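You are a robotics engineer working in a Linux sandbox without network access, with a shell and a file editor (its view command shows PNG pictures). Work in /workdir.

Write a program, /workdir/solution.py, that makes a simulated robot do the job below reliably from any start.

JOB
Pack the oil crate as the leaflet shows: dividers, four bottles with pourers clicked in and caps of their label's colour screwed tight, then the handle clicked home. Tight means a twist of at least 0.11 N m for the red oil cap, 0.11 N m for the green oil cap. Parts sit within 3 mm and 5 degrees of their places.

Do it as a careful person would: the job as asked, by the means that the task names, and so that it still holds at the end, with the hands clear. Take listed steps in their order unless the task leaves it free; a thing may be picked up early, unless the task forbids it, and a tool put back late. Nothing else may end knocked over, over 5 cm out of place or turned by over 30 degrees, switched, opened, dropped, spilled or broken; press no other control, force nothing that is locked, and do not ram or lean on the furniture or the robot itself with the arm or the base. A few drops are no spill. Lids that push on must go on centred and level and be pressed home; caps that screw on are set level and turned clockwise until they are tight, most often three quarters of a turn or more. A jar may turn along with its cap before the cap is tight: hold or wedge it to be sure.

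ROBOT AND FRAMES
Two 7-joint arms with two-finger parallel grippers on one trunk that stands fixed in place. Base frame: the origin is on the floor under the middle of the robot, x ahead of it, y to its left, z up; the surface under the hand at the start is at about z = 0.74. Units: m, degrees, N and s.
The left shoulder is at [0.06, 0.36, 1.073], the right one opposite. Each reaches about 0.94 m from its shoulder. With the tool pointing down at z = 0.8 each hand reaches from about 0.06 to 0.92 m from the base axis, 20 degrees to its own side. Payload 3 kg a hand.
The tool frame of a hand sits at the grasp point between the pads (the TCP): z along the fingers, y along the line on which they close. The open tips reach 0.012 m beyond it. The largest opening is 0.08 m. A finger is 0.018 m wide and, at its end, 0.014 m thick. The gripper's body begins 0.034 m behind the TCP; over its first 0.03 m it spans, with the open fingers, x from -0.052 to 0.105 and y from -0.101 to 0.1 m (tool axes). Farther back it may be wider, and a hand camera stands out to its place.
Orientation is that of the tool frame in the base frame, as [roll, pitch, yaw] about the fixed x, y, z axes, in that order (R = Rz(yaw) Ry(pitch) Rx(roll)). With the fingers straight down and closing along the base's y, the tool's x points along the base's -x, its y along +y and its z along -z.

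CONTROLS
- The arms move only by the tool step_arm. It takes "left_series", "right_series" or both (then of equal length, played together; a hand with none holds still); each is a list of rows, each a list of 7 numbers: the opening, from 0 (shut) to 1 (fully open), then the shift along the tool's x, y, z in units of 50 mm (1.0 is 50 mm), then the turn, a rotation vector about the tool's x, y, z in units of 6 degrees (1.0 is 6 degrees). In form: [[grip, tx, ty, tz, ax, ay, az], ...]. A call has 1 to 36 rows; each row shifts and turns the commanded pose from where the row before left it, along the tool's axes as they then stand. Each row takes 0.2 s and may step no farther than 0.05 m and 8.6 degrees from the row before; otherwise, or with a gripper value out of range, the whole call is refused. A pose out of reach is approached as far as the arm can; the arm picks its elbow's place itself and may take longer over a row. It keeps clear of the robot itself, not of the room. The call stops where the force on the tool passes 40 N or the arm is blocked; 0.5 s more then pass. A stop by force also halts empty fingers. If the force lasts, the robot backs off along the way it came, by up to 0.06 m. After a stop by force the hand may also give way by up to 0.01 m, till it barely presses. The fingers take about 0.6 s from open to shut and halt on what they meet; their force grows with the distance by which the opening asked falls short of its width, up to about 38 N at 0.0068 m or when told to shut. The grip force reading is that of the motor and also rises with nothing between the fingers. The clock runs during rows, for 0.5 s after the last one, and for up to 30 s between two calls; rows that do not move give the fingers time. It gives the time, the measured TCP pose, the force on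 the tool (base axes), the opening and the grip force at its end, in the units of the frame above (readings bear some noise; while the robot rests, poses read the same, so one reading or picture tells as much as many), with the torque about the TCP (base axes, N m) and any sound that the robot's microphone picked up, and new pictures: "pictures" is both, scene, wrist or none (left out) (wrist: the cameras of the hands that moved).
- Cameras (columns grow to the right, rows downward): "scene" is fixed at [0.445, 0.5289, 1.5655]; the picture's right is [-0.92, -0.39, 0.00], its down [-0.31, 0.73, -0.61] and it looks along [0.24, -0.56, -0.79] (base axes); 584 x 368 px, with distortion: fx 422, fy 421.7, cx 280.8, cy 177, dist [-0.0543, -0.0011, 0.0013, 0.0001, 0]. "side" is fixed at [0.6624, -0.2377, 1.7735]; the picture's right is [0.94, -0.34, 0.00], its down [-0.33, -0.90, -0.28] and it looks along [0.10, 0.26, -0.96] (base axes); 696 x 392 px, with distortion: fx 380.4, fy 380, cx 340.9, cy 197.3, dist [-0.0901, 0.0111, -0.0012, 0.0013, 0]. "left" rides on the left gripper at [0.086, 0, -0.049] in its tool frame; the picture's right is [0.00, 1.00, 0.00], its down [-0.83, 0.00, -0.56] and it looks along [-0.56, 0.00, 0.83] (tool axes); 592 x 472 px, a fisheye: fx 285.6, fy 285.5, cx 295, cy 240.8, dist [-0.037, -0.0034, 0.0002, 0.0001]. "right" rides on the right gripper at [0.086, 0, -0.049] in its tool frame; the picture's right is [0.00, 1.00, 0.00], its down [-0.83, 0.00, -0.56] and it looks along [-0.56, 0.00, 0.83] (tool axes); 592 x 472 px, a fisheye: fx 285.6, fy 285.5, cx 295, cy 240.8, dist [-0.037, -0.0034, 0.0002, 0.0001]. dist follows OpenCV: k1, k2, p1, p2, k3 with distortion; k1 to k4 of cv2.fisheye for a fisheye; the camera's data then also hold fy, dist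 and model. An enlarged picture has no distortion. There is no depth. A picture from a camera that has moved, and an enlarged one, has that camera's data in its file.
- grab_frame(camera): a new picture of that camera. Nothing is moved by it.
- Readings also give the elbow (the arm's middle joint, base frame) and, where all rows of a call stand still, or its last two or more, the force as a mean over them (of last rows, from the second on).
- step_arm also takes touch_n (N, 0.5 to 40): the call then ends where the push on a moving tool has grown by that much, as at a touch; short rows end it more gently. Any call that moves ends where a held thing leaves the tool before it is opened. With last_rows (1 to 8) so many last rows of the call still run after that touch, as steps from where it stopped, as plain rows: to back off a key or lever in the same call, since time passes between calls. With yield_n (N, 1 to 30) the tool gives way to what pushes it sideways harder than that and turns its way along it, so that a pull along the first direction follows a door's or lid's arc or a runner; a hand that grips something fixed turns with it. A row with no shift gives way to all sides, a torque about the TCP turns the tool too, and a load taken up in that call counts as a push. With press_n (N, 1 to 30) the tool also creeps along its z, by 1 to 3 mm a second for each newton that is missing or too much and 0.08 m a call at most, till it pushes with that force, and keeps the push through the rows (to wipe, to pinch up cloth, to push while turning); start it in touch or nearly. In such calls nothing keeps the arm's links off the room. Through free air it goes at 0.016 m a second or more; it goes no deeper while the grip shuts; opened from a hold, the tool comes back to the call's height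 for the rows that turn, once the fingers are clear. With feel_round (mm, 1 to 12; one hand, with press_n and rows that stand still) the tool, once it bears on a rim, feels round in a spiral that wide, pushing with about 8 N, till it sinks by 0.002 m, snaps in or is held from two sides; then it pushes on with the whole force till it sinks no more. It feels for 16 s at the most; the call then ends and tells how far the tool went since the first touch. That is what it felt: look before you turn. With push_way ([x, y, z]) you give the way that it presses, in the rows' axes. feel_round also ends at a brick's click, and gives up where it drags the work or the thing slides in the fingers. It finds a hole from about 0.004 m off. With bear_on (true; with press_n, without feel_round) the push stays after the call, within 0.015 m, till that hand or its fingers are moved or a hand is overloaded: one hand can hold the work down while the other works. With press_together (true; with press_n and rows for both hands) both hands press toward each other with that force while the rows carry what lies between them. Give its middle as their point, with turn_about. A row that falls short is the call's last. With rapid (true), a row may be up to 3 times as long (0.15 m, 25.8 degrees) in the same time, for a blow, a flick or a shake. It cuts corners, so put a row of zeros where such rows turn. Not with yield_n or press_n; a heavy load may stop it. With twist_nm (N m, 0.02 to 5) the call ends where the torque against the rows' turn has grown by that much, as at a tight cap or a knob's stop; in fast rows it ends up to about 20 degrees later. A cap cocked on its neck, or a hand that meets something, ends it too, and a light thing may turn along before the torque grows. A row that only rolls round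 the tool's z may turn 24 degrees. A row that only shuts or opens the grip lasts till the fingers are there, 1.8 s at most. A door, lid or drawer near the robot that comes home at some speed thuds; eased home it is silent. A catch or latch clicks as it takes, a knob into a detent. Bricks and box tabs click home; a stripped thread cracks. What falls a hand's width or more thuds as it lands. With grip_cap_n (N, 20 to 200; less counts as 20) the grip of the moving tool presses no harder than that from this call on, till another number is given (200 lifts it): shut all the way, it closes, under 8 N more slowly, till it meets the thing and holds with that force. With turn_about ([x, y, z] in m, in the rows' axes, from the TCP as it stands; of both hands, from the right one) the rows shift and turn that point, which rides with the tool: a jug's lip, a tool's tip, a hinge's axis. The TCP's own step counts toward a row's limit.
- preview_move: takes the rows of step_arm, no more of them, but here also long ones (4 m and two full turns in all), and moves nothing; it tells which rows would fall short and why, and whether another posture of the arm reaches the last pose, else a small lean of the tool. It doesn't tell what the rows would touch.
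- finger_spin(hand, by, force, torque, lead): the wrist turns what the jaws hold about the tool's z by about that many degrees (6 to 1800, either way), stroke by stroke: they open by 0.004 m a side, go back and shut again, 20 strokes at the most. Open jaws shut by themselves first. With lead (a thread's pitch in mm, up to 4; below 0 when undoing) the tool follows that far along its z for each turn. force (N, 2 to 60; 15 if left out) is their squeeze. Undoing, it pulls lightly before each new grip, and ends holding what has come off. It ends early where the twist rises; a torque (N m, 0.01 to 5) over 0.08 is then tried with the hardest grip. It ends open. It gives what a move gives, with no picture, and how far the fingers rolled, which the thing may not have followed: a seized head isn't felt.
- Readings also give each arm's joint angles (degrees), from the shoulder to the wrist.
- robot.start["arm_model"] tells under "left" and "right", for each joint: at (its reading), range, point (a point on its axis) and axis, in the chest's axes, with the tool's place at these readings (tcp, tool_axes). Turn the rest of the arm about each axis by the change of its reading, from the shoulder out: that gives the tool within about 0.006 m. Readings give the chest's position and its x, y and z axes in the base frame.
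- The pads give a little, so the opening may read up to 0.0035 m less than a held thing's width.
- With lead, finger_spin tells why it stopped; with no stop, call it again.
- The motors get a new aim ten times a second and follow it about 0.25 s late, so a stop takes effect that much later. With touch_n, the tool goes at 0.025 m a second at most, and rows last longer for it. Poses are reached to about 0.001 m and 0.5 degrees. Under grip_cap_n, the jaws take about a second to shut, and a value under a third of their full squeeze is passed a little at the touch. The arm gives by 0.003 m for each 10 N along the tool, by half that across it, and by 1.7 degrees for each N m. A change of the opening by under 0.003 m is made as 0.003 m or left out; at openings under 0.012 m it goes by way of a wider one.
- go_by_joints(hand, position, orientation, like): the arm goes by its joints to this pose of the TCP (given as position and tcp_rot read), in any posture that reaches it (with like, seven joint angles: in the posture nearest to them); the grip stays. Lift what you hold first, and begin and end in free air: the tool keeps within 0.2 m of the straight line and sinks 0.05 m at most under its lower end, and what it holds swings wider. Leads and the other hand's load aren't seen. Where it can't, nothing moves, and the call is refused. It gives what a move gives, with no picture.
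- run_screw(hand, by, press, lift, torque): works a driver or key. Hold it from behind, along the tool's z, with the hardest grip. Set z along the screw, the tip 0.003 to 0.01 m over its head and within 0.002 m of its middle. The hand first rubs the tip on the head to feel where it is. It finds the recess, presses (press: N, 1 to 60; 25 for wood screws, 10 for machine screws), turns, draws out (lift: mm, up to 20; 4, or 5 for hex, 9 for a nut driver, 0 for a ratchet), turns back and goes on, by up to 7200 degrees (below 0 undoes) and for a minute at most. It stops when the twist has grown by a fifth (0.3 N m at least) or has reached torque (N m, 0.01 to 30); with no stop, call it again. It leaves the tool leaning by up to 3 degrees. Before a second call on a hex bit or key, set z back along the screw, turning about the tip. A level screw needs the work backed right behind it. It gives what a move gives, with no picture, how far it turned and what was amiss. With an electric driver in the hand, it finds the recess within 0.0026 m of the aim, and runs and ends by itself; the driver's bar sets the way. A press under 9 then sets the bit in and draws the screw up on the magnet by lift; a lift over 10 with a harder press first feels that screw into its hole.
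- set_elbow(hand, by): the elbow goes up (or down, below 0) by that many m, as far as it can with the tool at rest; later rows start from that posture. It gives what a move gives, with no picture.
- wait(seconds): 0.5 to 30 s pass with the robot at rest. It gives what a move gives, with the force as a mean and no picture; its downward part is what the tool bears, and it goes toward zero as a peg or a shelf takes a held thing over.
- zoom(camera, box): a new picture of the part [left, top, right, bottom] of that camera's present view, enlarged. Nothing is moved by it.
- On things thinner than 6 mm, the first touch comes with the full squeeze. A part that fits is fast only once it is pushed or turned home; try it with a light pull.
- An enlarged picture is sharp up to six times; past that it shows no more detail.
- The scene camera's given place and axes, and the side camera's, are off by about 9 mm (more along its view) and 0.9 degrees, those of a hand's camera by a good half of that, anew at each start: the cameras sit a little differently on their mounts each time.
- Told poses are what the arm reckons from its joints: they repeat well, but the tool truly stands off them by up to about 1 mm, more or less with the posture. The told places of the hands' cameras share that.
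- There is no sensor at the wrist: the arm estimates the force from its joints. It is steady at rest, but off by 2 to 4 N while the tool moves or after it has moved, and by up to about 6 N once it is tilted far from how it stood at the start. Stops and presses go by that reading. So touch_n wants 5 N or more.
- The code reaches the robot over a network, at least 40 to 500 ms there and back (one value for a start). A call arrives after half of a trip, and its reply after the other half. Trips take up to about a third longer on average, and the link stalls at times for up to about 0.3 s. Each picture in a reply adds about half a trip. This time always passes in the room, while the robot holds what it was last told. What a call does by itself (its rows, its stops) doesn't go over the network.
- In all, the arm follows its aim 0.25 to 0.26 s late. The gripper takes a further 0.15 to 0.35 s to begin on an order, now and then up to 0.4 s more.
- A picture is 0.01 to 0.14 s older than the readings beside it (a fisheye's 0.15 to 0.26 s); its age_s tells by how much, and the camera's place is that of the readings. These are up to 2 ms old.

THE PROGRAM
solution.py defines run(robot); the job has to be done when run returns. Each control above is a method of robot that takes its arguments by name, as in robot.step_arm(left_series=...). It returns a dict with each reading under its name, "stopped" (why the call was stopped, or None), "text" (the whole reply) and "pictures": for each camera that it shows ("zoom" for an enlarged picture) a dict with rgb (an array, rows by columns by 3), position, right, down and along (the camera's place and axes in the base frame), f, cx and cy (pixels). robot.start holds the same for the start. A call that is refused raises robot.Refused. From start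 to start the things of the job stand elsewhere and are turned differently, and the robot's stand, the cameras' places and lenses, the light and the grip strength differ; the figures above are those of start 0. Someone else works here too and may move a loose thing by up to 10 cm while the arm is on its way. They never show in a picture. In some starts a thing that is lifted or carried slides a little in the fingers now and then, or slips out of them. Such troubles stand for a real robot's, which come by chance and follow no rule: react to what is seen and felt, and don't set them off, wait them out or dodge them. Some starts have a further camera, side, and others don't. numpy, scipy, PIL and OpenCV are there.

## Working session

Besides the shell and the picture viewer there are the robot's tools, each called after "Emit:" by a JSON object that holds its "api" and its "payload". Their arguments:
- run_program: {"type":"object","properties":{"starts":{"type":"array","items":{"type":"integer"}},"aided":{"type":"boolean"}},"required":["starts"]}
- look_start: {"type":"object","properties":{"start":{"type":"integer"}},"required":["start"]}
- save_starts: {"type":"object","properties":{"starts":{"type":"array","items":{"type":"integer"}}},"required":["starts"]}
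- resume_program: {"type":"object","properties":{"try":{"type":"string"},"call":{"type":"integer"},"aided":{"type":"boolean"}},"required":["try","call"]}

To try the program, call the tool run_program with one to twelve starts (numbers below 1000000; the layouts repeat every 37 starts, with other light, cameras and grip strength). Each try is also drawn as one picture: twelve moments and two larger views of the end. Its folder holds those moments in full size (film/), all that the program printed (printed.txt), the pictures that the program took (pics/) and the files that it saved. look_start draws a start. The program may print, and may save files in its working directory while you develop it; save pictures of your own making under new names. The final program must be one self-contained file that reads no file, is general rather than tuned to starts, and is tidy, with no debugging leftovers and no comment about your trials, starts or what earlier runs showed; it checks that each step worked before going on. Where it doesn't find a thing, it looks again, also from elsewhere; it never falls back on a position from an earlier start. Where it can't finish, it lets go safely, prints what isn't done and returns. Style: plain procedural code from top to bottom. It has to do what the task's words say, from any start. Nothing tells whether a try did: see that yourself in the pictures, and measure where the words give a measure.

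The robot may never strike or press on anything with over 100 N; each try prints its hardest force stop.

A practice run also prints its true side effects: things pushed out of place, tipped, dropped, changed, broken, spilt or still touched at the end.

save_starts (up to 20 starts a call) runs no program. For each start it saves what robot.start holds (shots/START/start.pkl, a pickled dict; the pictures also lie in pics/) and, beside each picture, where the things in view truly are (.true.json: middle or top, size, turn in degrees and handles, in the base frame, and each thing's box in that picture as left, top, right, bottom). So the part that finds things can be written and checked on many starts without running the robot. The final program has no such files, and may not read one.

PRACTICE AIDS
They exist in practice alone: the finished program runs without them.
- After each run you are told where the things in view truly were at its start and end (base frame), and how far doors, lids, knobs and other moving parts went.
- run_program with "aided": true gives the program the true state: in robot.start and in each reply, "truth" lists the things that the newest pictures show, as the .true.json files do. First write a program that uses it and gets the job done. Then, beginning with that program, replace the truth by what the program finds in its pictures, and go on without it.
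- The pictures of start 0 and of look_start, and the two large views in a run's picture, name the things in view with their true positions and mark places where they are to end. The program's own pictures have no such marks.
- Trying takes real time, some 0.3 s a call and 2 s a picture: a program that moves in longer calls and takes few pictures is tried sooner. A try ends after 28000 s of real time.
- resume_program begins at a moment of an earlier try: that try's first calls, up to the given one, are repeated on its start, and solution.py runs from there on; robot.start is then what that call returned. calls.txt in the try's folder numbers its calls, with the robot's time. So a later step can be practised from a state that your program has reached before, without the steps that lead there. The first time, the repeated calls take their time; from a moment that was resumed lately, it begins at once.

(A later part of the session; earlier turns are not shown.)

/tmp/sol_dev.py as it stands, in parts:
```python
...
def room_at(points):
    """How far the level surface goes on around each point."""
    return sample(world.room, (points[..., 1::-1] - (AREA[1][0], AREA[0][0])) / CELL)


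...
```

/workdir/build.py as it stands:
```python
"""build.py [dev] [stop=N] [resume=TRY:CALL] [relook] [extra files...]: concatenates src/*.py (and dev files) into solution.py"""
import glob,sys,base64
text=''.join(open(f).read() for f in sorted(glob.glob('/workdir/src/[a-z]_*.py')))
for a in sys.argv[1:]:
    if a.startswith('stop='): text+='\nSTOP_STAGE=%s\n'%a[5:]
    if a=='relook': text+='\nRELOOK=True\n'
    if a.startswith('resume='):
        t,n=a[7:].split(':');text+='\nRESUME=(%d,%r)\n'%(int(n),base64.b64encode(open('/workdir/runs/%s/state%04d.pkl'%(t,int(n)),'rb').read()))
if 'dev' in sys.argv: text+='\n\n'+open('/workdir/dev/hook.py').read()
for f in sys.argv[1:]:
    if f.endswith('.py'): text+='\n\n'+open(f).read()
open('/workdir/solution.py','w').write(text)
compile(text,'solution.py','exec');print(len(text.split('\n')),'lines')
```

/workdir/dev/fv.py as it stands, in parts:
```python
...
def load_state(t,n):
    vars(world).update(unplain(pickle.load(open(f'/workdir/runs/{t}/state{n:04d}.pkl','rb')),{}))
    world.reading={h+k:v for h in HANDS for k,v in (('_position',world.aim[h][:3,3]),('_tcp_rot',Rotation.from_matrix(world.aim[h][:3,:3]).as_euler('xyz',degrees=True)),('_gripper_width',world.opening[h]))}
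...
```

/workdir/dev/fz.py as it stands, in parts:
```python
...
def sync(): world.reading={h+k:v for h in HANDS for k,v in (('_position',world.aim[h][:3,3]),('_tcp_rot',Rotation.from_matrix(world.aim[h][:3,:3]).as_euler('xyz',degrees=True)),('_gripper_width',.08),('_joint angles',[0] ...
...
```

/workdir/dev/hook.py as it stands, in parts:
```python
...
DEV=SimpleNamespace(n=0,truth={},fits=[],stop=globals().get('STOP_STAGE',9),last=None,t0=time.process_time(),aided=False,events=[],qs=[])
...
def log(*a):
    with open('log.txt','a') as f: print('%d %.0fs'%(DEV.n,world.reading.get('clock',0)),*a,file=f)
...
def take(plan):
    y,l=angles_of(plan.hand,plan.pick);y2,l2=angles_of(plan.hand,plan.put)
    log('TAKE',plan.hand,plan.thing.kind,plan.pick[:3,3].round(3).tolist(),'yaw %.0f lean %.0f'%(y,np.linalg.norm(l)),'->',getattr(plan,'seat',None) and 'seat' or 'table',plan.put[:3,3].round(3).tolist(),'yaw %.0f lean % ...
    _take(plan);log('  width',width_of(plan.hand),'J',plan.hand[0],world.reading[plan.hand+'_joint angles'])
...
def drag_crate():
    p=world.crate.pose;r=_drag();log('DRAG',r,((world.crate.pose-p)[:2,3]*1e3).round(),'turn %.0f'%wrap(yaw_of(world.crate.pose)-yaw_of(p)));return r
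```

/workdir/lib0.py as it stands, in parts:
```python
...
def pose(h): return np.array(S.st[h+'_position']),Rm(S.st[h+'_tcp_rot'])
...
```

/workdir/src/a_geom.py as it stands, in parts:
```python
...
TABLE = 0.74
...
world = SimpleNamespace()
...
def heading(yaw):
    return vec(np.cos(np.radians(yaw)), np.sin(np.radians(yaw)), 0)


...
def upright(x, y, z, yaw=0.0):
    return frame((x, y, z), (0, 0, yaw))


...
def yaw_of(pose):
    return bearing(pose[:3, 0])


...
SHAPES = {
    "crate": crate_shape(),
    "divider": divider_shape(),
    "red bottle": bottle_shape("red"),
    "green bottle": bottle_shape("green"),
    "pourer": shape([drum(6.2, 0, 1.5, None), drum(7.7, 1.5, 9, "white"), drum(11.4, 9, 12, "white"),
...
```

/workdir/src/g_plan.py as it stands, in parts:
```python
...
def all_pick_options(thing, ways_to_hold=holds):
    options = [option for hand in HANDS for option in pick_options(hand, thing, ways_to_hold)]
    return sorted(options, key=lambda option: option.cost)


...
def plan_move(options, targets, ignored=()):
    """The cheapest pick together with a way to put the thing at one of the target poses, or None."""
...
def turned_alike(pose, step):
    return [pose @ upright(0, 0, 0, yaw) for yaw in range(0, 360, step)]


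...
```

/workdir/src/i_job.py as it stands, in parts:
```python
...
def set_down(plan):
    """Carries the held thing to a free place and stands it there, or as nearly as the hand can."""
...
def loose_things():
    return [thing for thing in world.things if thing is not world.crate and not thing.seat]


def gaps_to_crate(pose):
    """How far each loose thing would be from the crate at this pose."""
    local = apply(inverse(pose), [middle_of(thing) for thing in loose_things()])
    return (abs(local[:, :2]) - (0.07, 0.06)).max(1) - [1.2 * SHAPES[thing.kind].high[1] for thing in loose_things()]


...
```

```bash
cd /workdir; cat > dev/x13.py <<'E'
# puts a small part against the loaded crate first, then lets the program cope
_w13=work_on
def work_on(seats):
    g=globals()
    if seats[0].stage==FORCE_STAGE and not getattr(DEV,'flipped',0) and sum(s.done for s in world.seats if s.stage==FORCE_STAGE)==3:
        DEV.flipped=1;t=[x for x in loose_things() if x.kind==seats[0].kind][0];c=world.crate;r=SHAPES[t.kind].high[1]
        for side in sorted(range(0,360,90),key=lambda s:heading(yaw_of(c.pose)+s)[0]):
            d=heading(yaw_of(c.pose)+side);e=heading(yaw_of(c.pose)+side+90);p=c.pose[:3,3]+(.06+r+.05)*d+.035*e
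            if room_at(p[None])[0]<r+.003: continue
            plan=plan_move(all_pick_options(t),turned_alike(upright(*p[:2],TABLE),20))
            if plan and not plan.blockers: break
        take(plan);set_down(plan);real=cost_of_drag;want=d*(d@(t.pose[:3,3]-c.pose[:3,3])-.06-r-.006)
        g['cost_of_drag']=lambda w:200*np.linalg.norm(w-want);log('FORCED',want);drag_crate();g['cost_of_drag']=real;log('FORCED gaps',gaps_to_crate(c.pose).min());return
    _w13(seats)
FORCE_STAGE=3
E
grep STATE runs/052_start86/log.txt | awk '{printf "%s:%s ",$1,$5}'; echo; grep STATE runs/052_start109/log.txt | awk '{printf "%s:%s ",$1,$5}'
```

```text
7:0 25:0 39:0 53:0 71:1 88:2 105:2 122:2 141:2 160:3 182:3 203:3 224:3 245:4 277:4 306:4 336:4 366:5 
7:0 21:0 35:0 50:0 68:1 86:2 104:2 124:2 143:2 160:3 183:3 204:3 226:3 249:4 281:4 310:4 340:4 370:5 
```

```bash
cd /workdir; python build.py dev resume=052_start86:224 relook dev/x13.py
```

```text
2485 lines
```

Emit:
{"api": "resume_program", "payload": {"try": "052_start86", "call": 224, "aided": true}}

```text
start 86: the program ran to its end; ended at 510 s after 11 calls; force stops 0; side effects: none; picture: runs/054_start86/film.png
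truly, at the start (base frame, m): oil gift crate middle [0.705, -0.019, 0.773], turned -17.0 degrees; slotted divider middle [0.846, 0.23, 0.773], turned -90.0 degrees; slotted divider middle [0.891, 0.23, 0.773], turned -90.0 degrees; sesame oil bottle middle [0.752, 0.303, 0.809], turned -10.0 degrees; sesame oil bottle middle [0.764, -0.316, 0.809], turned -89.0 degrees; perilla oil bottle middle [0.772, 0.167, 0.809], turned 98.0 degrees; perilla oil bottle middle [0.79, -0.179, 0.809], turned -108.0 degrees; oil pourer middle [0.674, 0.286, 0.756], turned -72.0 degrees; red oil cap middle [0.598, 0.136, 0.755], turned -1.0 degrees; oil pourer middle [0.683, -0.238, 0.756], turned -140.0 degrees; red oil cap middle [0.662, -0.183, 0.76], turned -89.0 degrees; oil pourer middle [0.646, 0.231, 0.756], turned -39.0 degrees; green oil cap middle [0.603, 0.297, 0.755], turned -22.0 degrees; oil pourer middle [0.777, -0.241, 0.756], turned 86.0 degrees; green oil cap middle [0.692, -0.36, 0.76], turned -121.0 degrees; crate handle middle [0.873, -0.265, 0.825], turned -89.0 degrees
truly, at the end (base frame, m): oil gift crate middle [0.707, -0.019, 0.773], turned -17.0 degrees; slotted divider middle [0.707, -0.019, 0.776], turned -17.0 degrees; slotted divider middle [0.707, -0.019, 0.776], turned -107.0 degrees; sesame oil bottle middle [0.725, -0.053, 0.812], turned -18.0 degrees; sesame oil bottle middle [0.674, -0.036, 0.812], turned -17.0 degrees; perilla oil bottle middle [0.69, 0.015, 0.812], turned 163.0 degrees; perilla oil bottle middle [0.74, -0.001, 0.812], turned 163.0 degrees; oil pourer middle [0.74, -0.001, 0.879], turned -105.0 degrees; red oil cap middle [0.658, 0.174, 0.76], turned -40.0 degrees; oil pourer middle [0.674, -0.036, 0.879], turned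 -147.0 degrees; red oil cap middle [0.662, -0.183, 0.76], turned -89.0 degrees; oil pourer middle [0.616, 0.23, 0.756], turned -39.0 degrees; green oil cap middle [0.604, 0.397, 0.755], turned -22.0 degrees; oil pourer middle [0.725, -0.053, 0.879], turned 111.0 degrees; green oil cap middle [0.692, -0.36, 0.76], turned -121.0 degrees; crate handle middle [0.873, -0.265, 0.825], turned -89.0 degrees
Traceback (most recent call last):
  File "solution.py", line 2445, in run
    try: _run(robot)
         ~~~~^^^^^^^
  File "solution.py", line 2298, in run
    work_on(open_seats())
    ~~~~~~~^^^^^^^^^^^^^^
  File "solution.py", line 2481, in work_on
    take(plan);set_down(plan);real=cost_of_drag;want=d*(d@(t.pose[:3,3]-c.pose[:3,3])-.06-r-.006)
    ~~~~^^^^^^
  File "solution.py", line 2381, in take
    y,l=angles_of(plan.hand,plan.pick);y2,l2=angles_of(plan.hand,plan.put)
                  ^^^^^^^^^
AttributeError: 'NoneType' object has no attribute 'hand'

VERDICT 15 6
```

```bash
cd /workdir; sed -i 's/(.06+r+.05)\*d+.035\*e/(.06+r+.065)*d+.035*e/; s/for side in sorted(range(0,360,90),key=lambda s:heading(yaw_of(c.pose)+s)\[0\]):/for side in sorted(range(0,360,90),key=lambda s:-heading(yaw_of(c.pose)+s)[0]):/' dev/x13.py; cd dev; cat > t49.py <<'E'
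from fz import *
load_state('052_start86',224);sync();t=[x for x in loose_things() if x.kind=='pourer'][0];c=world.crate;r=SHAPES[t.kind].high[1]
for side in range(0,360,90):
  for dist in (.05,.065,.08):
    d=heading(yaw_of(c.pose)+side);e=heading(yaw_of(c.pose)+side+90);p=c.pose[:3,3]+(.06+r+dist)*d+.035*e
    plan=plan_move(all_pick_options(t),turned_alike(upright(*p[:2],TABLE),20));print(side,dist,p,room_at(p[None]),plan and (plan.cost,len(plan.blockers)))
E
OMP_NUM_THREADS=1 python t49.py
```

```text
0 0.05 [ 0.58  -0.015  0.74 ] [0.012] (np.float64(1.0715848266232322), 0)
0 0.065 [ 0.566 -0.011  0.74 ] [0.] (np.float64(0.7690172705935869), 0)
0 0.08 [ 0.552 -0.006  0.74 ] [0.] (np.float64(0.7353012596502232), 0)
90 0.05 [ 0.704 -0.145  0.74 ] [0.] (np.float64(7.072466497102176), 0)
90 0.065 [ 0.699 -0.159  0.74 ] [0.005] (np.float64(7.396129606216946), 0)
90 0.08 [ 0.695 -0.173  0.74 ] [0.02] (np.float64(6.543741994614989), 0)
180 0.05 [ 0.833 -0.022  0.74 ] [0.085] None
180 0.065 [ 0.847 -0.026  0.74 ] [0.071] None
180 0.08 [ 0.862 -0.031  0.74 ] [0.056] None
270 0.05 [0.71  0.108 0.74 ] [0.] (np.float64(4.714797799287747), 0)
270 0.065 [0.714 0.122 0.74 ] [0.006] (np.float64(4.708840306948099), 0)
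270 0.08 [0.719 0.136 0.74 ] [0.02] (np.float64(1.2049253345757198), 0)
```

```bash
cd /workdir; sed -i 's/(.06+r+.065)\*d+.035\*e/(.06+r+.045)*d+.035*e/; s/key=lambda s:-heading/key=lambda s:heading/' dev/x13.py; python build.py dev resume=052_start86:224 relook dev/x13.py
```

```text
2485 lines
```

Emit:
{"api": "resume_program", "payload": {"try": "052_start86", "call": 224, "aided": true}}

```text
start 86: the program ran to its end; ended at 1718 s after 505 calls; force stops 0; side effects: none; picture: runs/055_start86/film.png
truly, at the start (base frame, m): oil gift crate middle [0.705, -0.019, 0.773], turned -17.0 degrees; slotted divider middle [0.846, 0.23, 0.773], turned -90.0 degrees; slotted divider middle [0.891, 0.23, 0.773], turned -90.0 degrees; sesame oil bottle middle [0.752, 0.303, 0.809], turned -10.0 degrees; sesame oil bottle middle [0.764, -0.316, 0.809], turned -89.0 degrees; perilla oil bottle middle [0.772, 0.167, 0.809], turned 98.0 degrees; perilla oil bottle middle [0.79, -0.179, 0.809], turned -108.0 degrees; oil pourer middle [0.674, 0.286, 0.756], turned -72.0 degrees; red oil cap middle [0.598, 0.136, 0.755], turned -1.0 degrees; oil pourer middle [0.683, -0.238, 0.756], turned -140.0 degrees; red oil cap middle [0.662, -0.183, 0.76], turned -89.0 degrees; oil pourer middle [0.646, 0.231, 0.756], turned -39.0 degrees; green oil cap middle [0.603, 0.297, 0.755], turned -22.0 degrees; oil pourer middle [0.777, -0.241, 0.756], turned 86.0 degrees; green oil cap middle [0.692, -0.36, 0.76], turned -121.0 degrees; crate handle middle [0.873, -0.265, 0.825], turned -89.0 degrees
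truly, at the end (base frame, m): oil gift crate middle [0.712, -0.014, 0.773], turned -18.0 degrees; slotted divider middle [0.712, -0.014, 0.776], turned -18.0 degrees; slotted divider middle [0.712, -0.014, 0.776], turned -108.0 degrees; sesame oil bottle middle [0.729, -0.047, 0.812], turned -19.0 degrees; sesame oil bottle middle [0.679, -0.031, 0.812], turned -19.0 degrees; perilla oil bottle middle [0.696, 0.021, 0.812], turned 162.0 degrees; perilla oil bottle middle [0.746, 0.003, 0.812], turned 164.0 degrees; red oil cap middle [0.729, -0.047, 0.879], turned -34.0 degrees; oil pourer middle [0.679, -0.031, 0.879], turned -148.0 degrees; red oil cap middle [0.661, -0.18, 0.76], turned -89.0 degrees; green oil cap middle [0.696, 0.021, 0.879], turned -102.0 degrees; green oil cap middle [0.746, 0.003, 0.879], turned 179.0 degrees; crate handle middle [0.873, -0.265, 0.825], turned -89.0 degrees; divider tray middle [0.745, 0.23, 0.748], turned -90.0 degrees; handle tray middle [0.768, -0.266, 0.752], turned -89.0 degrees; oil crate leaflet middle [1.062, 0.013, 0.873], turned -92.0 degrees
Trouble: the red cap won't go in.
Trouble: the red cap won't go in.
Trouble: the red cap won't go in.
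Trouble: the red cap won't go in.
Trouble: the red cap won't go in.
VERDICT 17 ['red cap OUT', 'handle OUT']
```

```bash
cd /workdir && cp -r src src_v7 && ls && wc -l src/*.py && python tools/sm.py 055 3000
```

```text
build.py
dev
exp1.py
exp2.py
exp3.py
exp4.py
exp5.py
exp6.py
exp7.py
exp8.py
lib0.py
pics
runs
shots
solution.py
src
src_v1
src_v2
src_v3
src_v4
src_v5
src_v6
src_v7
start0
tools
view
   233 src/a_geom.py
    81 src/b_view.py
   245 src/c_fit.py
   308 src/d_find.py
    66 src/e_table.py
   201 src/f_arm.py
   348 src/g_plan.py
   245 src/h_look.py
   581 src/i_job.py
  2308 total
055_start86 1714s: 245 FORCED [-0.04 0.01 0. ] | 260 FORCED gaps -0.002149737404747583 | 262 Jr | 279 Jr | 423 EASE red cap False h 27.6 wiggles [] | 428 EASE red cap False h 27.5 wiggles [] | 434 EASE red cap False h 27.4 wiggles [] | 442 EASE red cap False h 27.8 wiggles [] | 448 EASE red cap False h 28.0 wiggles [] | 453 EASE red cap False h 27.8 wiggles [] | 458 EASE red cap False h 27.9 wiggles [] | 463 EASE red cap False h 27.5 wiggles [] | 464 TROUBLE the red cap won't go in | 477 Jl | 490 EASE red cap False h 27.1 wiggles [] | 496 EASE red cap False h 27.5 wiggles [] | 501 EASE red cap False h 27.3 wiggles [] | 506 EASE red cap False h 27.6 wiggles [] | 511 EASE red cap False h 27.7 wiggles [] | 516 EASE red cap False h 27.4 wiggles [] | 522 EASE red cap False h 27.6 wiggles [] | 527 EASE red cap False h 27.5 wiggles [] | 528 TROUBLE the red cap won't go in | 541 Jl | 552 EASE red cap False h 27.4 wiggles [] | 557 EASE red cap False h 27.6 wiggles [] | 562 EASE red cap False h 27.7 wiggles [] | 567 EASE red cap False h 27.9 wiggles [] | 572 EASE red cap False h 27.6 wiggles [] | 578 EASE red cap False h 27.8 wiggles [] | 584 EASE red cap False h 28.0 wiggles [] | 589 EASE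 red cap False h 27.6 wiggles [] | 590 TROUBLE the red cap won't go in | 603 Jl | 614 EASE red cap False h 27.3 wiggles [] | 619 EASE red cap False h 27.6 wiggles [] | 624 EASE red cap False h 27.6 wiggles [] | 629 EASE red cap False h 27.5 wiggles [] | 634 EASE red cap False h 27.6 wiggles [] | 639 EASE red cap False h 27.7 wiggles [] | 644 EASE red cap False h 27.5 wiggles [] | 649 EASE red cap False h 27.6 wiggles [] | 650 TROUBLE the red cap won't go in | 663 Jl | 674 EASE red cap False h 26.5 wiggles [] | 679 EASE red cap False h 26.6 wiggles [] | 682 grip red cap True q 0.78 n 128 change [-0.1 -0. -0.1] [-0.1 3.4 -0. ] err [-0.1 0.3 0.4] yaw 0.0 tilt 3.6/3 | 685 EASE red cap False h 27.5 wiggles [] | 690 EASE red cap False h 27.6 wiggles [] | 695 EASE red cap False h 27.2 wiggles [] | 700 EASE red cap False h 27.4 wiggles [] | 705 EASE red cap False h 27.7 wiggles [] | 713 EASE red cap False h 27.4 wiggles [] | 714 TROUBLE the red cap won't go in | VERDICT 17 [] out2
```

```bash
cd /workdir && ls runs | tail -5; ls runs/055*/ | head -30; cat tools/p.sh; tools/p.sh 055_start86 240 470 220
```

```text
053_start57
053_start71
053_start86
054_start86
055_start86
calls.txt
film
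film.png
fits.pkl
log.txt
pics
printed.txt
solution.py
state0260.pkl
state0277.pkl
state0300.pkl
state0336.pkl
state0370.pkl
state0408.pkl
state0475.pkl
state0539.pkl
state0601.pkl
state0661.pkl
state0725.pkl
#!/bin/bash
# p.sh TRY FROM TO [WIDTH] [GREP-V]
awk -v a=$2 -v b=$3 '$1>=a && $1<=b' /workdir/runs/$1/log.txt | grep -v "${5:-zzzz}" | grep -v "  {} .*stops so far" | sed "s/, 'stops so far[^']*'//; s/'hand': '[a-z]*', //; s/stopped in row [0-9]* ([a-z]* hand): //; s/  */ /g; s/'touch_n'/t/" | cut -c1-${4:-190}
240 529s grip pourer True q 0.76 n 172 change [ 0.2 0.1 -0.4] [0.2 0.8 0. ] err [-0.1 0.5 0.5] yaw 0.0 tilt 0.9/0
242 532s l {t: 6} [0.586, -0.0176, 0.767] [179.7, 0.7, 150.0] F [-1.4, 1.2, -0.1] w 0.0118 ['TOUCH']
245 537s locate pourer True q 0.87 n 109 moved [ 0.4 -0.2 -0. ] err [0.9 0.5 0.5] yaw 0.0 tilt 0.0/0
245 537s FORCED [-0.04 0.01 0. ]
245 537s TAKE left red bottle [0.674, -0.035, 0.869] yaw -78 lean 0 -> table [0.634, -0.025, 0.869] yaw -78 lean 0 cost 1.0
246 542s locate red bottle True q 0.51 n 91 moved [-2.6 8.6 0. ] err [-2.4 10. 0.1] yaw 0.5 tilt 0.0/0
249 546s l {t: 8} [0.6711, -0.0261, 0.8687] [-180.0, -0.1, 103.3] F [-1.0, 2.0, 0.1] w 0.0417 []
250 548s width 0.0258 J l [23.5, 44.8, 11.3, 82.9, -9.9, 53.3, -38.8]
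260 577s STOCK missing [] []
260 577s DRAG True [-34. 7.] turn -2
260 577s FORCED gaps -0.002149737404747583
260 577s STATE stage 3 cpu 7
260 577s TAKE left green bottle [0.707, 0.005, 0.869] yaw -64 lean 0 -> table [0.747, 0.005, 0.869] yaw -64 lean 0 cost 0.6
262 595s r go_by_joints {'position': [0.45, -0.45, 1.08], 'orientation': [180, 0, 180], 'like': [0, -25, 0, 144, 0, 62, 0]} [0.4503, -0.45, 1.0803] [180.0, -0.2, 180.0] F [-1.1, 0.5, -0.5] w 0.0801 []
263 600s locate green bottle True q 0.54 n 78 moved [0.5 0.3 0.1] err [0.6 0.9 0.1] yaw 0.1 tilt 0.0/0
266 604s l {t: 8} [0.7075, 0.005, 0.869] [180.0, 0.2, 116.0] F [-0.1, 0.7, 0.1] w 0.042 []
267 606s width 0.0258 J l [22.9, 47.7, 8.1, 77.2, -7.5, 55.6, -31.4]
277 636s STOCK missing [] []
277 636s DRAG True [37. 1.] turn -1
277 636s STATE stage 3 cpu 12
277 636s TAKE left pourer [0.585, -0.017, 0.766] yaw -30 lean 0 -> seat [0.694, 0.023, 0.894] yaw -83 lean 0 cost 2.4
279 646s r go_by_joints {'position': [0.45, -0.45, 1.08], 'orientation': [180, 0, 180], 'like': [0, -25, 0, 144, 0, 62, 0]} [0.4496, -0.4497, 1.0799] [-180.0, 0.1, 180.0] F [0.8, 1.2, 0.6] w 0.0801 []
281 652s locate pourer True q 0.88 n 109 moved [ 1.2 -0.3 0. ] err [1.2 0.6 0.6] yaw 0.0 tilt 0.0/0
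283 656s l {t: 8} [0.5869, -0.0175, 0.7663] [179.8, 0.1, 150.0] F [-1.8, -0.4, 0.4] w 0.0269 []
284 657s width 0.0118 J l [31.7, 43.5, 4.1, 102.7, -5.5, 33.9, 9.2]
286 662s locate crate True q 0.80 n 242 moved [-0.6 -0.1 -0.2] err [ 0.3 0.8 -0.2] yaw -0.3 tilt 0.0/0
287 664s locate crate True q 0.82 n 242 moved [ 0.2 -0. -0. ] err [ 0.5 0.8 -0.2] yaw -0.2 tilt 0.0/0
288 664s grip pourer True q 0.69 n 168 wide 0.69 change [ 0.4 0. -0.6] [-0.6 0.7 -0. ] err [0.2 0. 0. ] yaw 0.0 tilt 1.0/1
288 664s locate green bottle True q 0.63 n 274 moved [ 1.1 -0.7 0. ] err [ 0.4 0.1 -0.1] yaw -0.5 tilt 0.0/0
291 670s l {t: 8} [0.6945, 0.0223, 0.9058] [-179.5, 0.7, 99.6] F [-2.0, 1.2, 1.3] w 0.0118 []
294 674s l {t: 6} [0.695, 0.0222, 0.8946] [-179.4, 1.2, 99.1] F [-2.4, 1.5, 1.7] w 0.0118 ['TOUCH']
294 674s EASE pourer True h 0.9 J l [18.0, 41.7, 12.4, 84.4, -8.5, 54.6, -48.6] wiggles []
295 677s l {'press_n': 30} [0.6965, 0.0207, 0.8919] [179.9, 1.7, 99.2] F [-8.3, 3.6, 30.9] w 0.0118 ['heard: snap']
300 684s locate crate True q 0.81 n 242 moved [ 0.2 -0.1 0.1] err [-0.3 0.7 -0.1] yaw -0.3 tilt 0.0/0
300 684s locate pourer True q 0.79 n 204 moved [-0. 0.1 -0.4] err [0.7 0.2 0.1] yaw 0.0 tilt 0.0/0
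300 684s HOME pourer True [-0. 0.1 0. ] ([0.71, -0.012], -20.0)
300 684s STATE stage 4 cpu 15
300 684s TAKE left red cap [0.658, 0.175, 0.772] yaw -70 lean 0 -> seat [0.727, -0.045, 0.891] yaw -65 lean 0 cost 0.0
302 688s locate red cap True q 0.81 n 69 moved [ 0.1 -0.4 0.4] err [0.5 0.4 0.4] yaw 0.0 tilt 0.0/0
304 692s l {t: 8} [0.6585, 0.1742, 0.773] [-179.9, -0.2, 110.0] F [-1.1, -0.1, 1.0] w 0.0476 []
305 694s width 0.0311 J l [9.8, 40.3, 7.4, 108.0, -9.1, 32.5, -46.8]
307 699s locate crate True q 0.77 n 159 moved [-0. 0.5 -0.1] err [-0.3 1.2 -0.2] yaw -0.1 tilt 0.0/0
308 701s locate crate True q 0.75 n 148 moved [-0.1 -0.2 -0.1] err [-0.4 1.1 -0.4] yaw -0.2 tilt 0.0/0
309 701s grip red cap True q 0.84 n 120 change [-0. 0.1 -0.2] [0.3 0.1 0. ] err [ 0.5 -0.3 0.6] yaw 0.0 tilt 0.4/0
309 701s locate pourer True q 0.80 n 198 moved [ 0.1 -0.5 -0. ] err [0. 0.9 0.2] yaw 0.0 tilt 0.0/0
311 706s l {t: 6} [0.7261, -0.046, 0.9007] [179.6, -0.2, 114.8] F [-0.9, 1.5, 0.3] w 0.0311 ['TOUCH']
311 706s EASE red cap True h 9.9 J l [25.4, 55.9, 10.7, 57.9, -10.1, 67.0, -29.8] wiggles []
312 708s l {'press_n': 5} [0.7265, -0.0459, 0.9003] [179.9, -0.2, 87.0] F [-1.4, 0.0, 4.3] w 0.0311 []
313 772s l finger_spin {'by': 930, 'torque': 0.28, 'lead': 3} [0.7248, -0.0454, 0.8965] [179.5, -1.2, 56.8] F [-2.6, 1.7, -0.5] w 0.0484 T [-0.37, -0.13, -0.17] ['fingers rolled: 930.0', 'strokes: 7']
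317 790s l {'press_n': 20, 'twist_nm': 0.28} [0.7265, -0.0475, 0.8947] [179.5, 0.1, 54.7] F [-4.6, 2.8, 21.0] w 0.0311 T [-0.05, 0.15, -0.03] []
322 800s l {'press_n': 20, 'twist_nm': 0.28} [0.7271, -0.0465, 0.8945] [179.9, 0.5, 143.3] F [-1.9, 1.7, 2.4] w 0.0305 T [-0.08, -0.08, -0.02] ['the torque grew by the amount asked']
324 804s l {'press_n': 20, 'twist_nm': 0.28} [0.7282, -0.0472, 0.8946] [179.8, 0.8, 134.8] F [-9.8, 5.5, 18.7] w 0.0305 T [-0.23, 0.0, 0.02] []
329 811s l {'press_n': 20, 'twist_nm': 0.28} [0.728, -0.0469, 0.8947] [180.0, 0.5, 152.0] F [-5.2, 0.3, 3.9] w 0.0311 T [-0.05, 0.0, -0.13] ['the torque grew by the amount asked']
331 814s l {'press_n': 20, 'twist_nm': 0.28} [0.7297, -0.0465, 0.8948] [-179.9, 1.0, 146.4] F [-2.5, -0.6, 1.0] w 0.0311 T [-0.02, -0.09, -0.08] ['the torque grew by the amount asked']
336 820s locate crate True q 0.79 n 166 moved [-0. 0. 0.1] err [-0. 0.4 -0.2] yaw -0.3 tilt 0.0/0
336 820s locate red cap True q 0.77 n 140 moved [-1.3 1.2 1.1] err [0.1 0.4 0.9] yaw 0.0 tilt 0.0/0
336 820s HOME red cap True [-1.3 1.2 0. ] ([0.712, -0.013], -20.0)
336 820s STATE stage 4 cpu 17
336 820s TAKE left green cap [0.604, 0.398, 0.767] yaw -75 lean 0 -> seat [0.697, 0.022, 0.891] yaw -156 lean 0 cost 0.4
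338 827s locate green cap True q 0.73 n 69 moved [ 0.3 -1. 0.4] err [ 0.1 -0.1 0.4] yaw 0.0 tilt 0.0/0
340 831s l {t: 8} [0.6044, 0.3971, 0.7676] [179.8, -0.1, 104.9] F [-2.0, 0.8, 0.4] w 0.0482 []
341 833s width 0.0308 J l [-6.1, 31.6, 1.9, 126.2, -3.1, 22.0, -76.7]
343 839s locate crate True q 0.85 n 205 moved [ 1. -0.4 -0.1] err [ 1. 0.1 -0.3] yaw -0.2 tilt 0.0/0
344 841s locate crate True q 0.85 n 201 moved [-0.4 0.2 -0.1] err [ 0.7 0.2 -0.4] yaw -0.3 tilt 0.0/0
345 841s grip green cap True q 0.75 n 118 change [-0.1 0.1 -0.4] [ 0.2 -0. -0. ] err [0.7 0.5 0.9] yaw 0.0 tilt 0.0/0
345 841s locate pourer True q 0.77 n 198 moved [-0.5 0.4 -0. ] err [ 0.1 -0.1 0.1] yaw 0.0 tilt 0.0/0
350 850s l {t: 6} [0.6975, 0.0221, 0.9003] [179.9, -0.1, 24.0] F [-3.0, 1.3, 0.1] w 0.0308 ['TOUCH']
350 850s EASE green cap True h 9.9 J l [13.1, 42.9, 19.3, 83.1, -15.6, 56.5, -119.7] wiggles []
351 851s l {'press_n': 5} [0.6977, 0.0218, 0.9] [180.0, -0.2, -3.9] F [-2.0, 0.6, 3.7] w 0.0308 []
352 915s l finger_spin {'by': 930, 'torque': 0.28, 'lead': 3} [0.6953, 0.0211, 0.8969] [179.7, -0.6, -33.9] F [-1.3, 1.1, -0.4] w 0.0484 T [-0.4, -0.02, -0.13] ['fingers rolled: 930.0', 'strokes: 6']
356 929s l {'press_n': 20, 'twist_nm': 0.28} [0.6983, 0.0208, 0.8961] [-180.0, 0.5, 124.0] F [-2.1, 1.2, 0.8] w 0.0305 T [-0.33, 0.05, -0.03] ['the torque grew by the amount asked']
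358 932s l {'press_n': 20, 'twist_nm': 0.28} [0.6993, 0.0198, 0.8958] [179.8, 1.0, 115.2] F [-6.3, 1.8, 19.2] w 0.0305 T [-0.26, 0.27, -0.11] []
363 948s l {'press_n': 20, 'twist_nm': 0.28} [0.6986, 0.0216, 0.8943] [179.9, 0.0, 68.8] F [-2.7, 2.0, 0.9] w 0.0311 T [-0.36, -0.09, -0.14] ['the torque grew by the amount asked']
365 952s l {'press_n': 20, 'twist_nm': 0.28} [0.7003, 0.021, 0.8938] [179.3, 0.2, 62.6] F [-4.0, 0.0, 2.1] w 0.0305 T [0.15, -0.2, -0.16] ['the torque grew by the amount asked']
370 958s locate crate True q 0.89 n 181 moved [-0. 0. 0.] err [ 0.5 0. -0.4] yaw 0.2 tilt 0.0/0
370 958s locate green cap True q 0.80 n 136 moved [-0.3 1.2 1.4] err [1. 1. 1.] yaw 0.0 tilt 0.0/0
370 958s HOME green cap True [-0.3 1.2 0. ] ([0.713, -0.013], -21.0)
370 958s STATE stage 4 cpu 19
370 958s TAKE right green cap [0.691, -0.36, 0.772] yaw 90 lean 0 -> seat [0.749, 0.003, 0.891] yaw 25 lean 0 cost 0.8
373 969s locate green cap True q 0.76 n 68 moved [0.3 0. 0.3] err [-0.5 -0.4 0.4] yaw 0.0 tilt 0.0/0
376 974s r {t: 8} [0.6919, -0.3595, 0.772] [-179.9, 0.1, -89.9] F [-0.1, -0.4, 1.3] w 0.0479 []
377 976s width 0.0311 J r [4.2, 40.7, -4.2, 107.0, 5.4, 32.4, -93.6]
379 981s locate crate True q 0.72 n 167 moved [-1.5 -1.6 0.3] err [-1. -1.6 -0.1] yaw 0.0 tilt 0.0/0
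380 983s locate crate True q 0.74 n 148 moved [0.6 0.7 0. ] err [-0.4 -0.8 -0. ] yaw 0.1 tilt 0.0/0
381 983s grip green cap True q 0.77 n 124 change [-0.4 0.1 -0. ] [-0.1 0.1 0. ] err [ 0.4 -0.2 -0.1] yaw 0.0 tilt 0.0/0
381 983s locate pourer True q 0.74 n 202 moved [-0.1 1.3 -0. ] err [-0.6 0.2 0.5] yaw 0.0 tilt 0.0/0
383 989s r {t: 6} [0.748, 0.0036, 0.9003] [-179.9, 0.3, -155.8] F [-0.7, 2.1, 0.3] w 0.0311 ['TOUCH']
383 989s EASE green cap True h 9.5 J r [32.4, 54.8, -7.7, 59.6, 6.8, 65.7, 0.9] wiggles []
384 990s r {'press_n': 5} [0.7483, 0.0033, 0.9] [-179.9, 0.3, 176.2] F [-3.2, 1.5, 3.7] w 0.0311 []
385 1055s r finger_spin {'by': 930, 'torque': 0.28, 'lead': 3} [0.7474, 0.0026, 0.8933] [-179.4, 0.6, 146.5] F [-2.6, 2.7, 0.9] w 0.0482 T [-0.24, -0.19, -0.03] ['fingers rolled: 930.0', 'strokes: 6']
389 1070s r {'press_n': 20, 'twist_nm': 0.28} [0.7499, 0.0042, 0.8912] [-179.9, 0.8, -156.4] F [-4.6, -2.7, 20.8] w 0.0311 T [-0.37, -0.19, 0.16] []
394 1082s r {'press_n': 20, 'twist_nm': 0.28} [0.7487, 0.0037, 0.8905] [179.7, 0.3, -78.2] F [-5.2, 0.5, 1.9] w 0.0314 T [-0.22, 0.18, 0.06] ['the torque grew by the amount asked']
396 1086s r {'press_n': 20, 'twist_nm': 0.28} [0.7495, 0.0043, 0.8899] [179.9, 0.5, -86.7] F [-8.8, -4.6, 19.8] w 0.0314 T [-0.12, 0.33, 0.26] []
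401 1095s r {'press_n': 20, 'twist_nm': 0.28} [0.7483, 0.0034, 0.8897] [-179.7, -0.2, -61.9] F [1.2, -1.1, -0.4] w 0.0314 T [0.15, 0.27, 0.06] ['the torque grew by the amount asked']
403 1098s r {'press_n': 20, 'twist_nm': 0.28} [0.7489, 0.0033, 0.8893] [179.9, -0.2, -62.9] F [-1.7, -0.1, 1.9] w 0.0314 T [-0.1, 0.04, 0.08] ['the torque grew by the amount asked']
408 1103s locate crate True q 0.75 n 208 moved [-0.1 -0. -0.2] err [ 0.2 -0.1 -0.5] yaw -0.3 tilt 0.0/0
408 1103s locate green cap True q 0.82 n 138 moved [-0.4 -1.4 0.8] err [-0.2 0. 0.4] yaw 0.0 tilt 0.0/0
408 1103s HOME green cap True [-0.4 -1.4 0. ] ([0.712, -0.014], -18.0)
408 1103s STATE stage 4 cpu 22
408 1103s TAKE right red cap [0.662, -0.181, 0.772] yaw 90 lean 0 -> seat [0.677, -0.021, 0.891] yaw 103 lean 0 cost 1.1
410 1108s locate red cap True q 0.78 n 68 moved [ 0.2 -1.3 0.4] err [0.2 0.3 0.4] yaw 0.0 tilt 0.0/0
413 1114s r {t: 8} [0.6622, -0.1828, 0.772] [180.0, 0.2, -90.1] F [-2.4, 2.0, 1.4] w 0.0484 []
414 1115s width 0.0311 J r [4.8, 40.9, 11.5, 107.7, -13.7, 32.6, -64.8]
416 1120s locate crate True q 0.88 n 189 moved [ 0.5 -0.4 -0.1] err [ 0.7 -0.6 -0.5] yaw -0.3 tilt 0.0/0
417 1122s locate crate True q 0.86 n 186 moved [-0.3 0.7 -0.2] err [ 0.4 0.2 -0.8] yaw -0.3 tilt 0.0/0
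418 1122s grip red cap True q 0.77 n 132 change [-0. 0. -0.1] [0. 0.5 0. ] err [0.3 0.3 0.1] yaw 0.0 tilt 0.5/0
418 1122s locate pourer False q 0.28 n 202 moved [0. 0. 0.] err [-2.1 11.4 -0.2] yaw 0.0 tilt 0.0/0
423 1129s r {t: 6} [0.6776, -0.021, 0.9173] [-179.9, 0.7, -77.5] F [-0.9, 1.6, 0.5] w 0.0314 ['TOUCH']
423 1129s EASE red cap False h 27.6 J r [12.9, 38.2, 19.6, 88.5, -13.8, 55.4, -66.2] wiggles []
425 1132s locate crate True q 0.88 n 186 moved [-0.1 -0.1 -0.1] err [ 0.3 0.1 -0.9] yaw -0.3 tilt 0.0/0
426 1132s grip red cap True q 0.75 n 132 change [ 0.1 0.1 -0.1] [-0. -0.1 0. ] err [-0.6 0.5 0.5] yaw 0.0 tilt 0.3/1
426 1132s locate pourer False q 0.24 n 202 moved [0. 0. 0.] err [-2.2 11.3 -0.3] yaw 0.0 tilt 0.0/0
428 1137s r {t: 6} [0.6769, -0.0211, 0.917] [-179.8, 0.7, -77.4] F [-3.4, 0.1, -0.6] w 0.0314 ['TOUCH']
428 1137s EASE red cap False h 27.5 J r [12.8, 38.1, 19.6, 88.8, -13.9, 55.2, -66.1] wiggles []
430 1140s locate crate True q 0.88 n 187 moved [ 0.2 -0. 0. ] err [ 0.5 0.1 -0.8] yaw -0.2 tilt 0.0/0
431 1140s grip red cap True q 0.77 n 132 change [ 0.1 -0. -0. ] [-0. 0.4 -0. ] err [ 0.1 -0.4 0.7] yaw 0.0 tilt 0.3/0
431 1140s locate pourer False q 0.24 n 202 moved [0. 0. 0.] err [-2.1 10.3 -0.3] yaw 0.0 tilt 0.0/0
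434 1146s r {t: 6} [0.6774, -0.0196, 0.917] [179.7, 0.7, -77.5] F [1.7, 0.5, 0.6] w 0.0314 ['TOUCH']
434 1146s EASE red cap False h 27.4 J r [12.9, 38.5, 19.7, 87.9, -13.7, 56.1, -66.2] wiggles []
436 1149s locate crate True q 0.90 n 187 moved [-0.1 -0. -0.2] err [ 0.4 0. -1. ] yaw -0.2 tilt 0.0/0
437 1149s grip red cap True q 0.78 n 132 change [ 0. -0.1 -0. ] [-0.2 0.9 -0. ] err [-0.4 -0.3 0.9] yaw 0.0 tilt 0.7/0
437 1149s locate pourer False q 0.25 n 202 moved [0. 0. 0.] err [-2.2 10.3 -0.4] yaw 0.0 tilt 0.0/0
442 1156s r {t: 6} [0.6772, -0.021, 0.9171] [179.9, 2.0, -77.5] F [-0.4, 0.9, 0.8] w 0.0314 ['TOUCH']
442 1156s EASE red cap False h 27.8 J r [12.0, 38.2, 20.2, 88.8, -12.7, 55.1, -67.0] wiggles []
444 1159s locate crate True q 0.89 n 185 moved [ 0.1 -0.1 -0.2] err [ 0.4 -0. -1.2] yaw -0.3 tilt 0.0/0
445 1159s grip red cap True q 0.77 n 132 change [-0. -0. 0.] [-0.1 -0.1 -0. ] err [ 0.3 -0.3 0.4] yaw 0.0 tilt 0.2/1
445 1159s locate pourer False q 0.26 n 202 moved [0. 0. 0.] err [-2.1 10.3 -0.6] yaw 0.0 tilt 0.0/0
448 1165s r {t: 6} [0.6759, -0.0204, 0.9171] [-179.7, 1.6, -77.2] F [-1.7, 1.4, 1.3] w 0.0314 ['TOUCH']
448 1165s EASE red cap False h 28.0 J r [12.2, 37.8, 20.2, 89.5, -13.2, 54.4, -66.8] wiggles []
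450 1168s locate crate True q 0.86 n 186 moved [0.1 0.2 0.2] err [ 0.5 0.2 -1. ] yaw -0.3 tilt 0.0/0
451 1168s grip red cap True q 0.76 n 132 change [ 0. 0. -0.] [-0. 0.1 0. ] err [-0.1 0.2 0.2] yaw 0.0 tilt 0.2/1
451 1168s locate pourer False q 0.25 n 202 moved [0. 0. 0.] err [-2.1 10.5 -0.5] yaw 0.0 tilt 0.0/0
453 1172s r {t: 6} [0.6785, -0.0203, 0.9171] [-179.9, 2.2, -77.3] F [-1.0, 1.3, 0.6] w 0.0314 ['TOUCH']
453 1172s EASE red cap False h 27.8 J r [12.0, 38.4, 20.3, 88.6, -12.8, 54.8, -67.2] wiggles []
455 1175s locate crate True q 0.88 n 187 moved [-0.2 -0.1 0.1] err [ 0.3 0.1 -0.9] yaw -0.3 tilt 0.0/0
456 1175s grip red cap True q 0.77 n 132 change [ 0. 0. -0.] [-0.1 -0. 0. ] err [-0.4 0. 0.4] yaw 0.0 tilt 0.3/1
456 1175s locate pourer False q 0.28 n 204 moved [0. 0. 0.] err [-2.3 10.3 -0.4] yaw 0.0 tilt 0.0/0
458 1180s r {t: 6} [0.6775, -0.0225, 0.9172] [-179.3, 2.1, -77.3] F [-1.9, 0.8, 1.7] w 0.0314 ['TOUCH']
458 1180s EASE red cap False h 27.9 J r [11.7, 37.7, 20.3, 89.9, -13.0, 53.7, -67.2] wiggles []
460 1183s locate crate True q 0.88 n 187 moved [ 0. -0.2 0. ] err [ 0.3 -0.1 -0.9] yaw -0.3 tilt 0.0/0
461 1183s grip red cap True q 0.79 n 132 change [ 0. -0. -0.] [ 0.1 0.2 -0. ] err [-0.1 -0.7 0.4] yaw 0.0 tilt 0.5/1
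461 1183s locate pourer False q 0.26 n 202 moved [0. 0. 0.] err [-2.2 10.2 -0.3] yaw 0.0 tilt 0.0/0
463 1187s r {t: 6} [0.677, -0.0187, 0.917] [-179.8, 2.2, -77.3] F [-0.1, 0.9, 1.2] w 0.0314 ['TOUCH']
463 1187s EASE red cap False h 27.5 J r [12.0, 38.3, 20.4, 88.9, -12.8, 54.6, -67.0] wiggles []
464 1189s TROUBLE the red cap won't go in
466 1195s r {t: 6} [0.6627, -0.182, 0.7721] [-179.6, 1.9, -90.0] F [-0.6, 0.8, 1.4] w 0.0314 ['TOUCH']
466 1195s EASE red cap True h 0.4 J r [3.0, 41.0, 13.2, 108.3, -13.4, 31.3, -65.6] wiggles []
```

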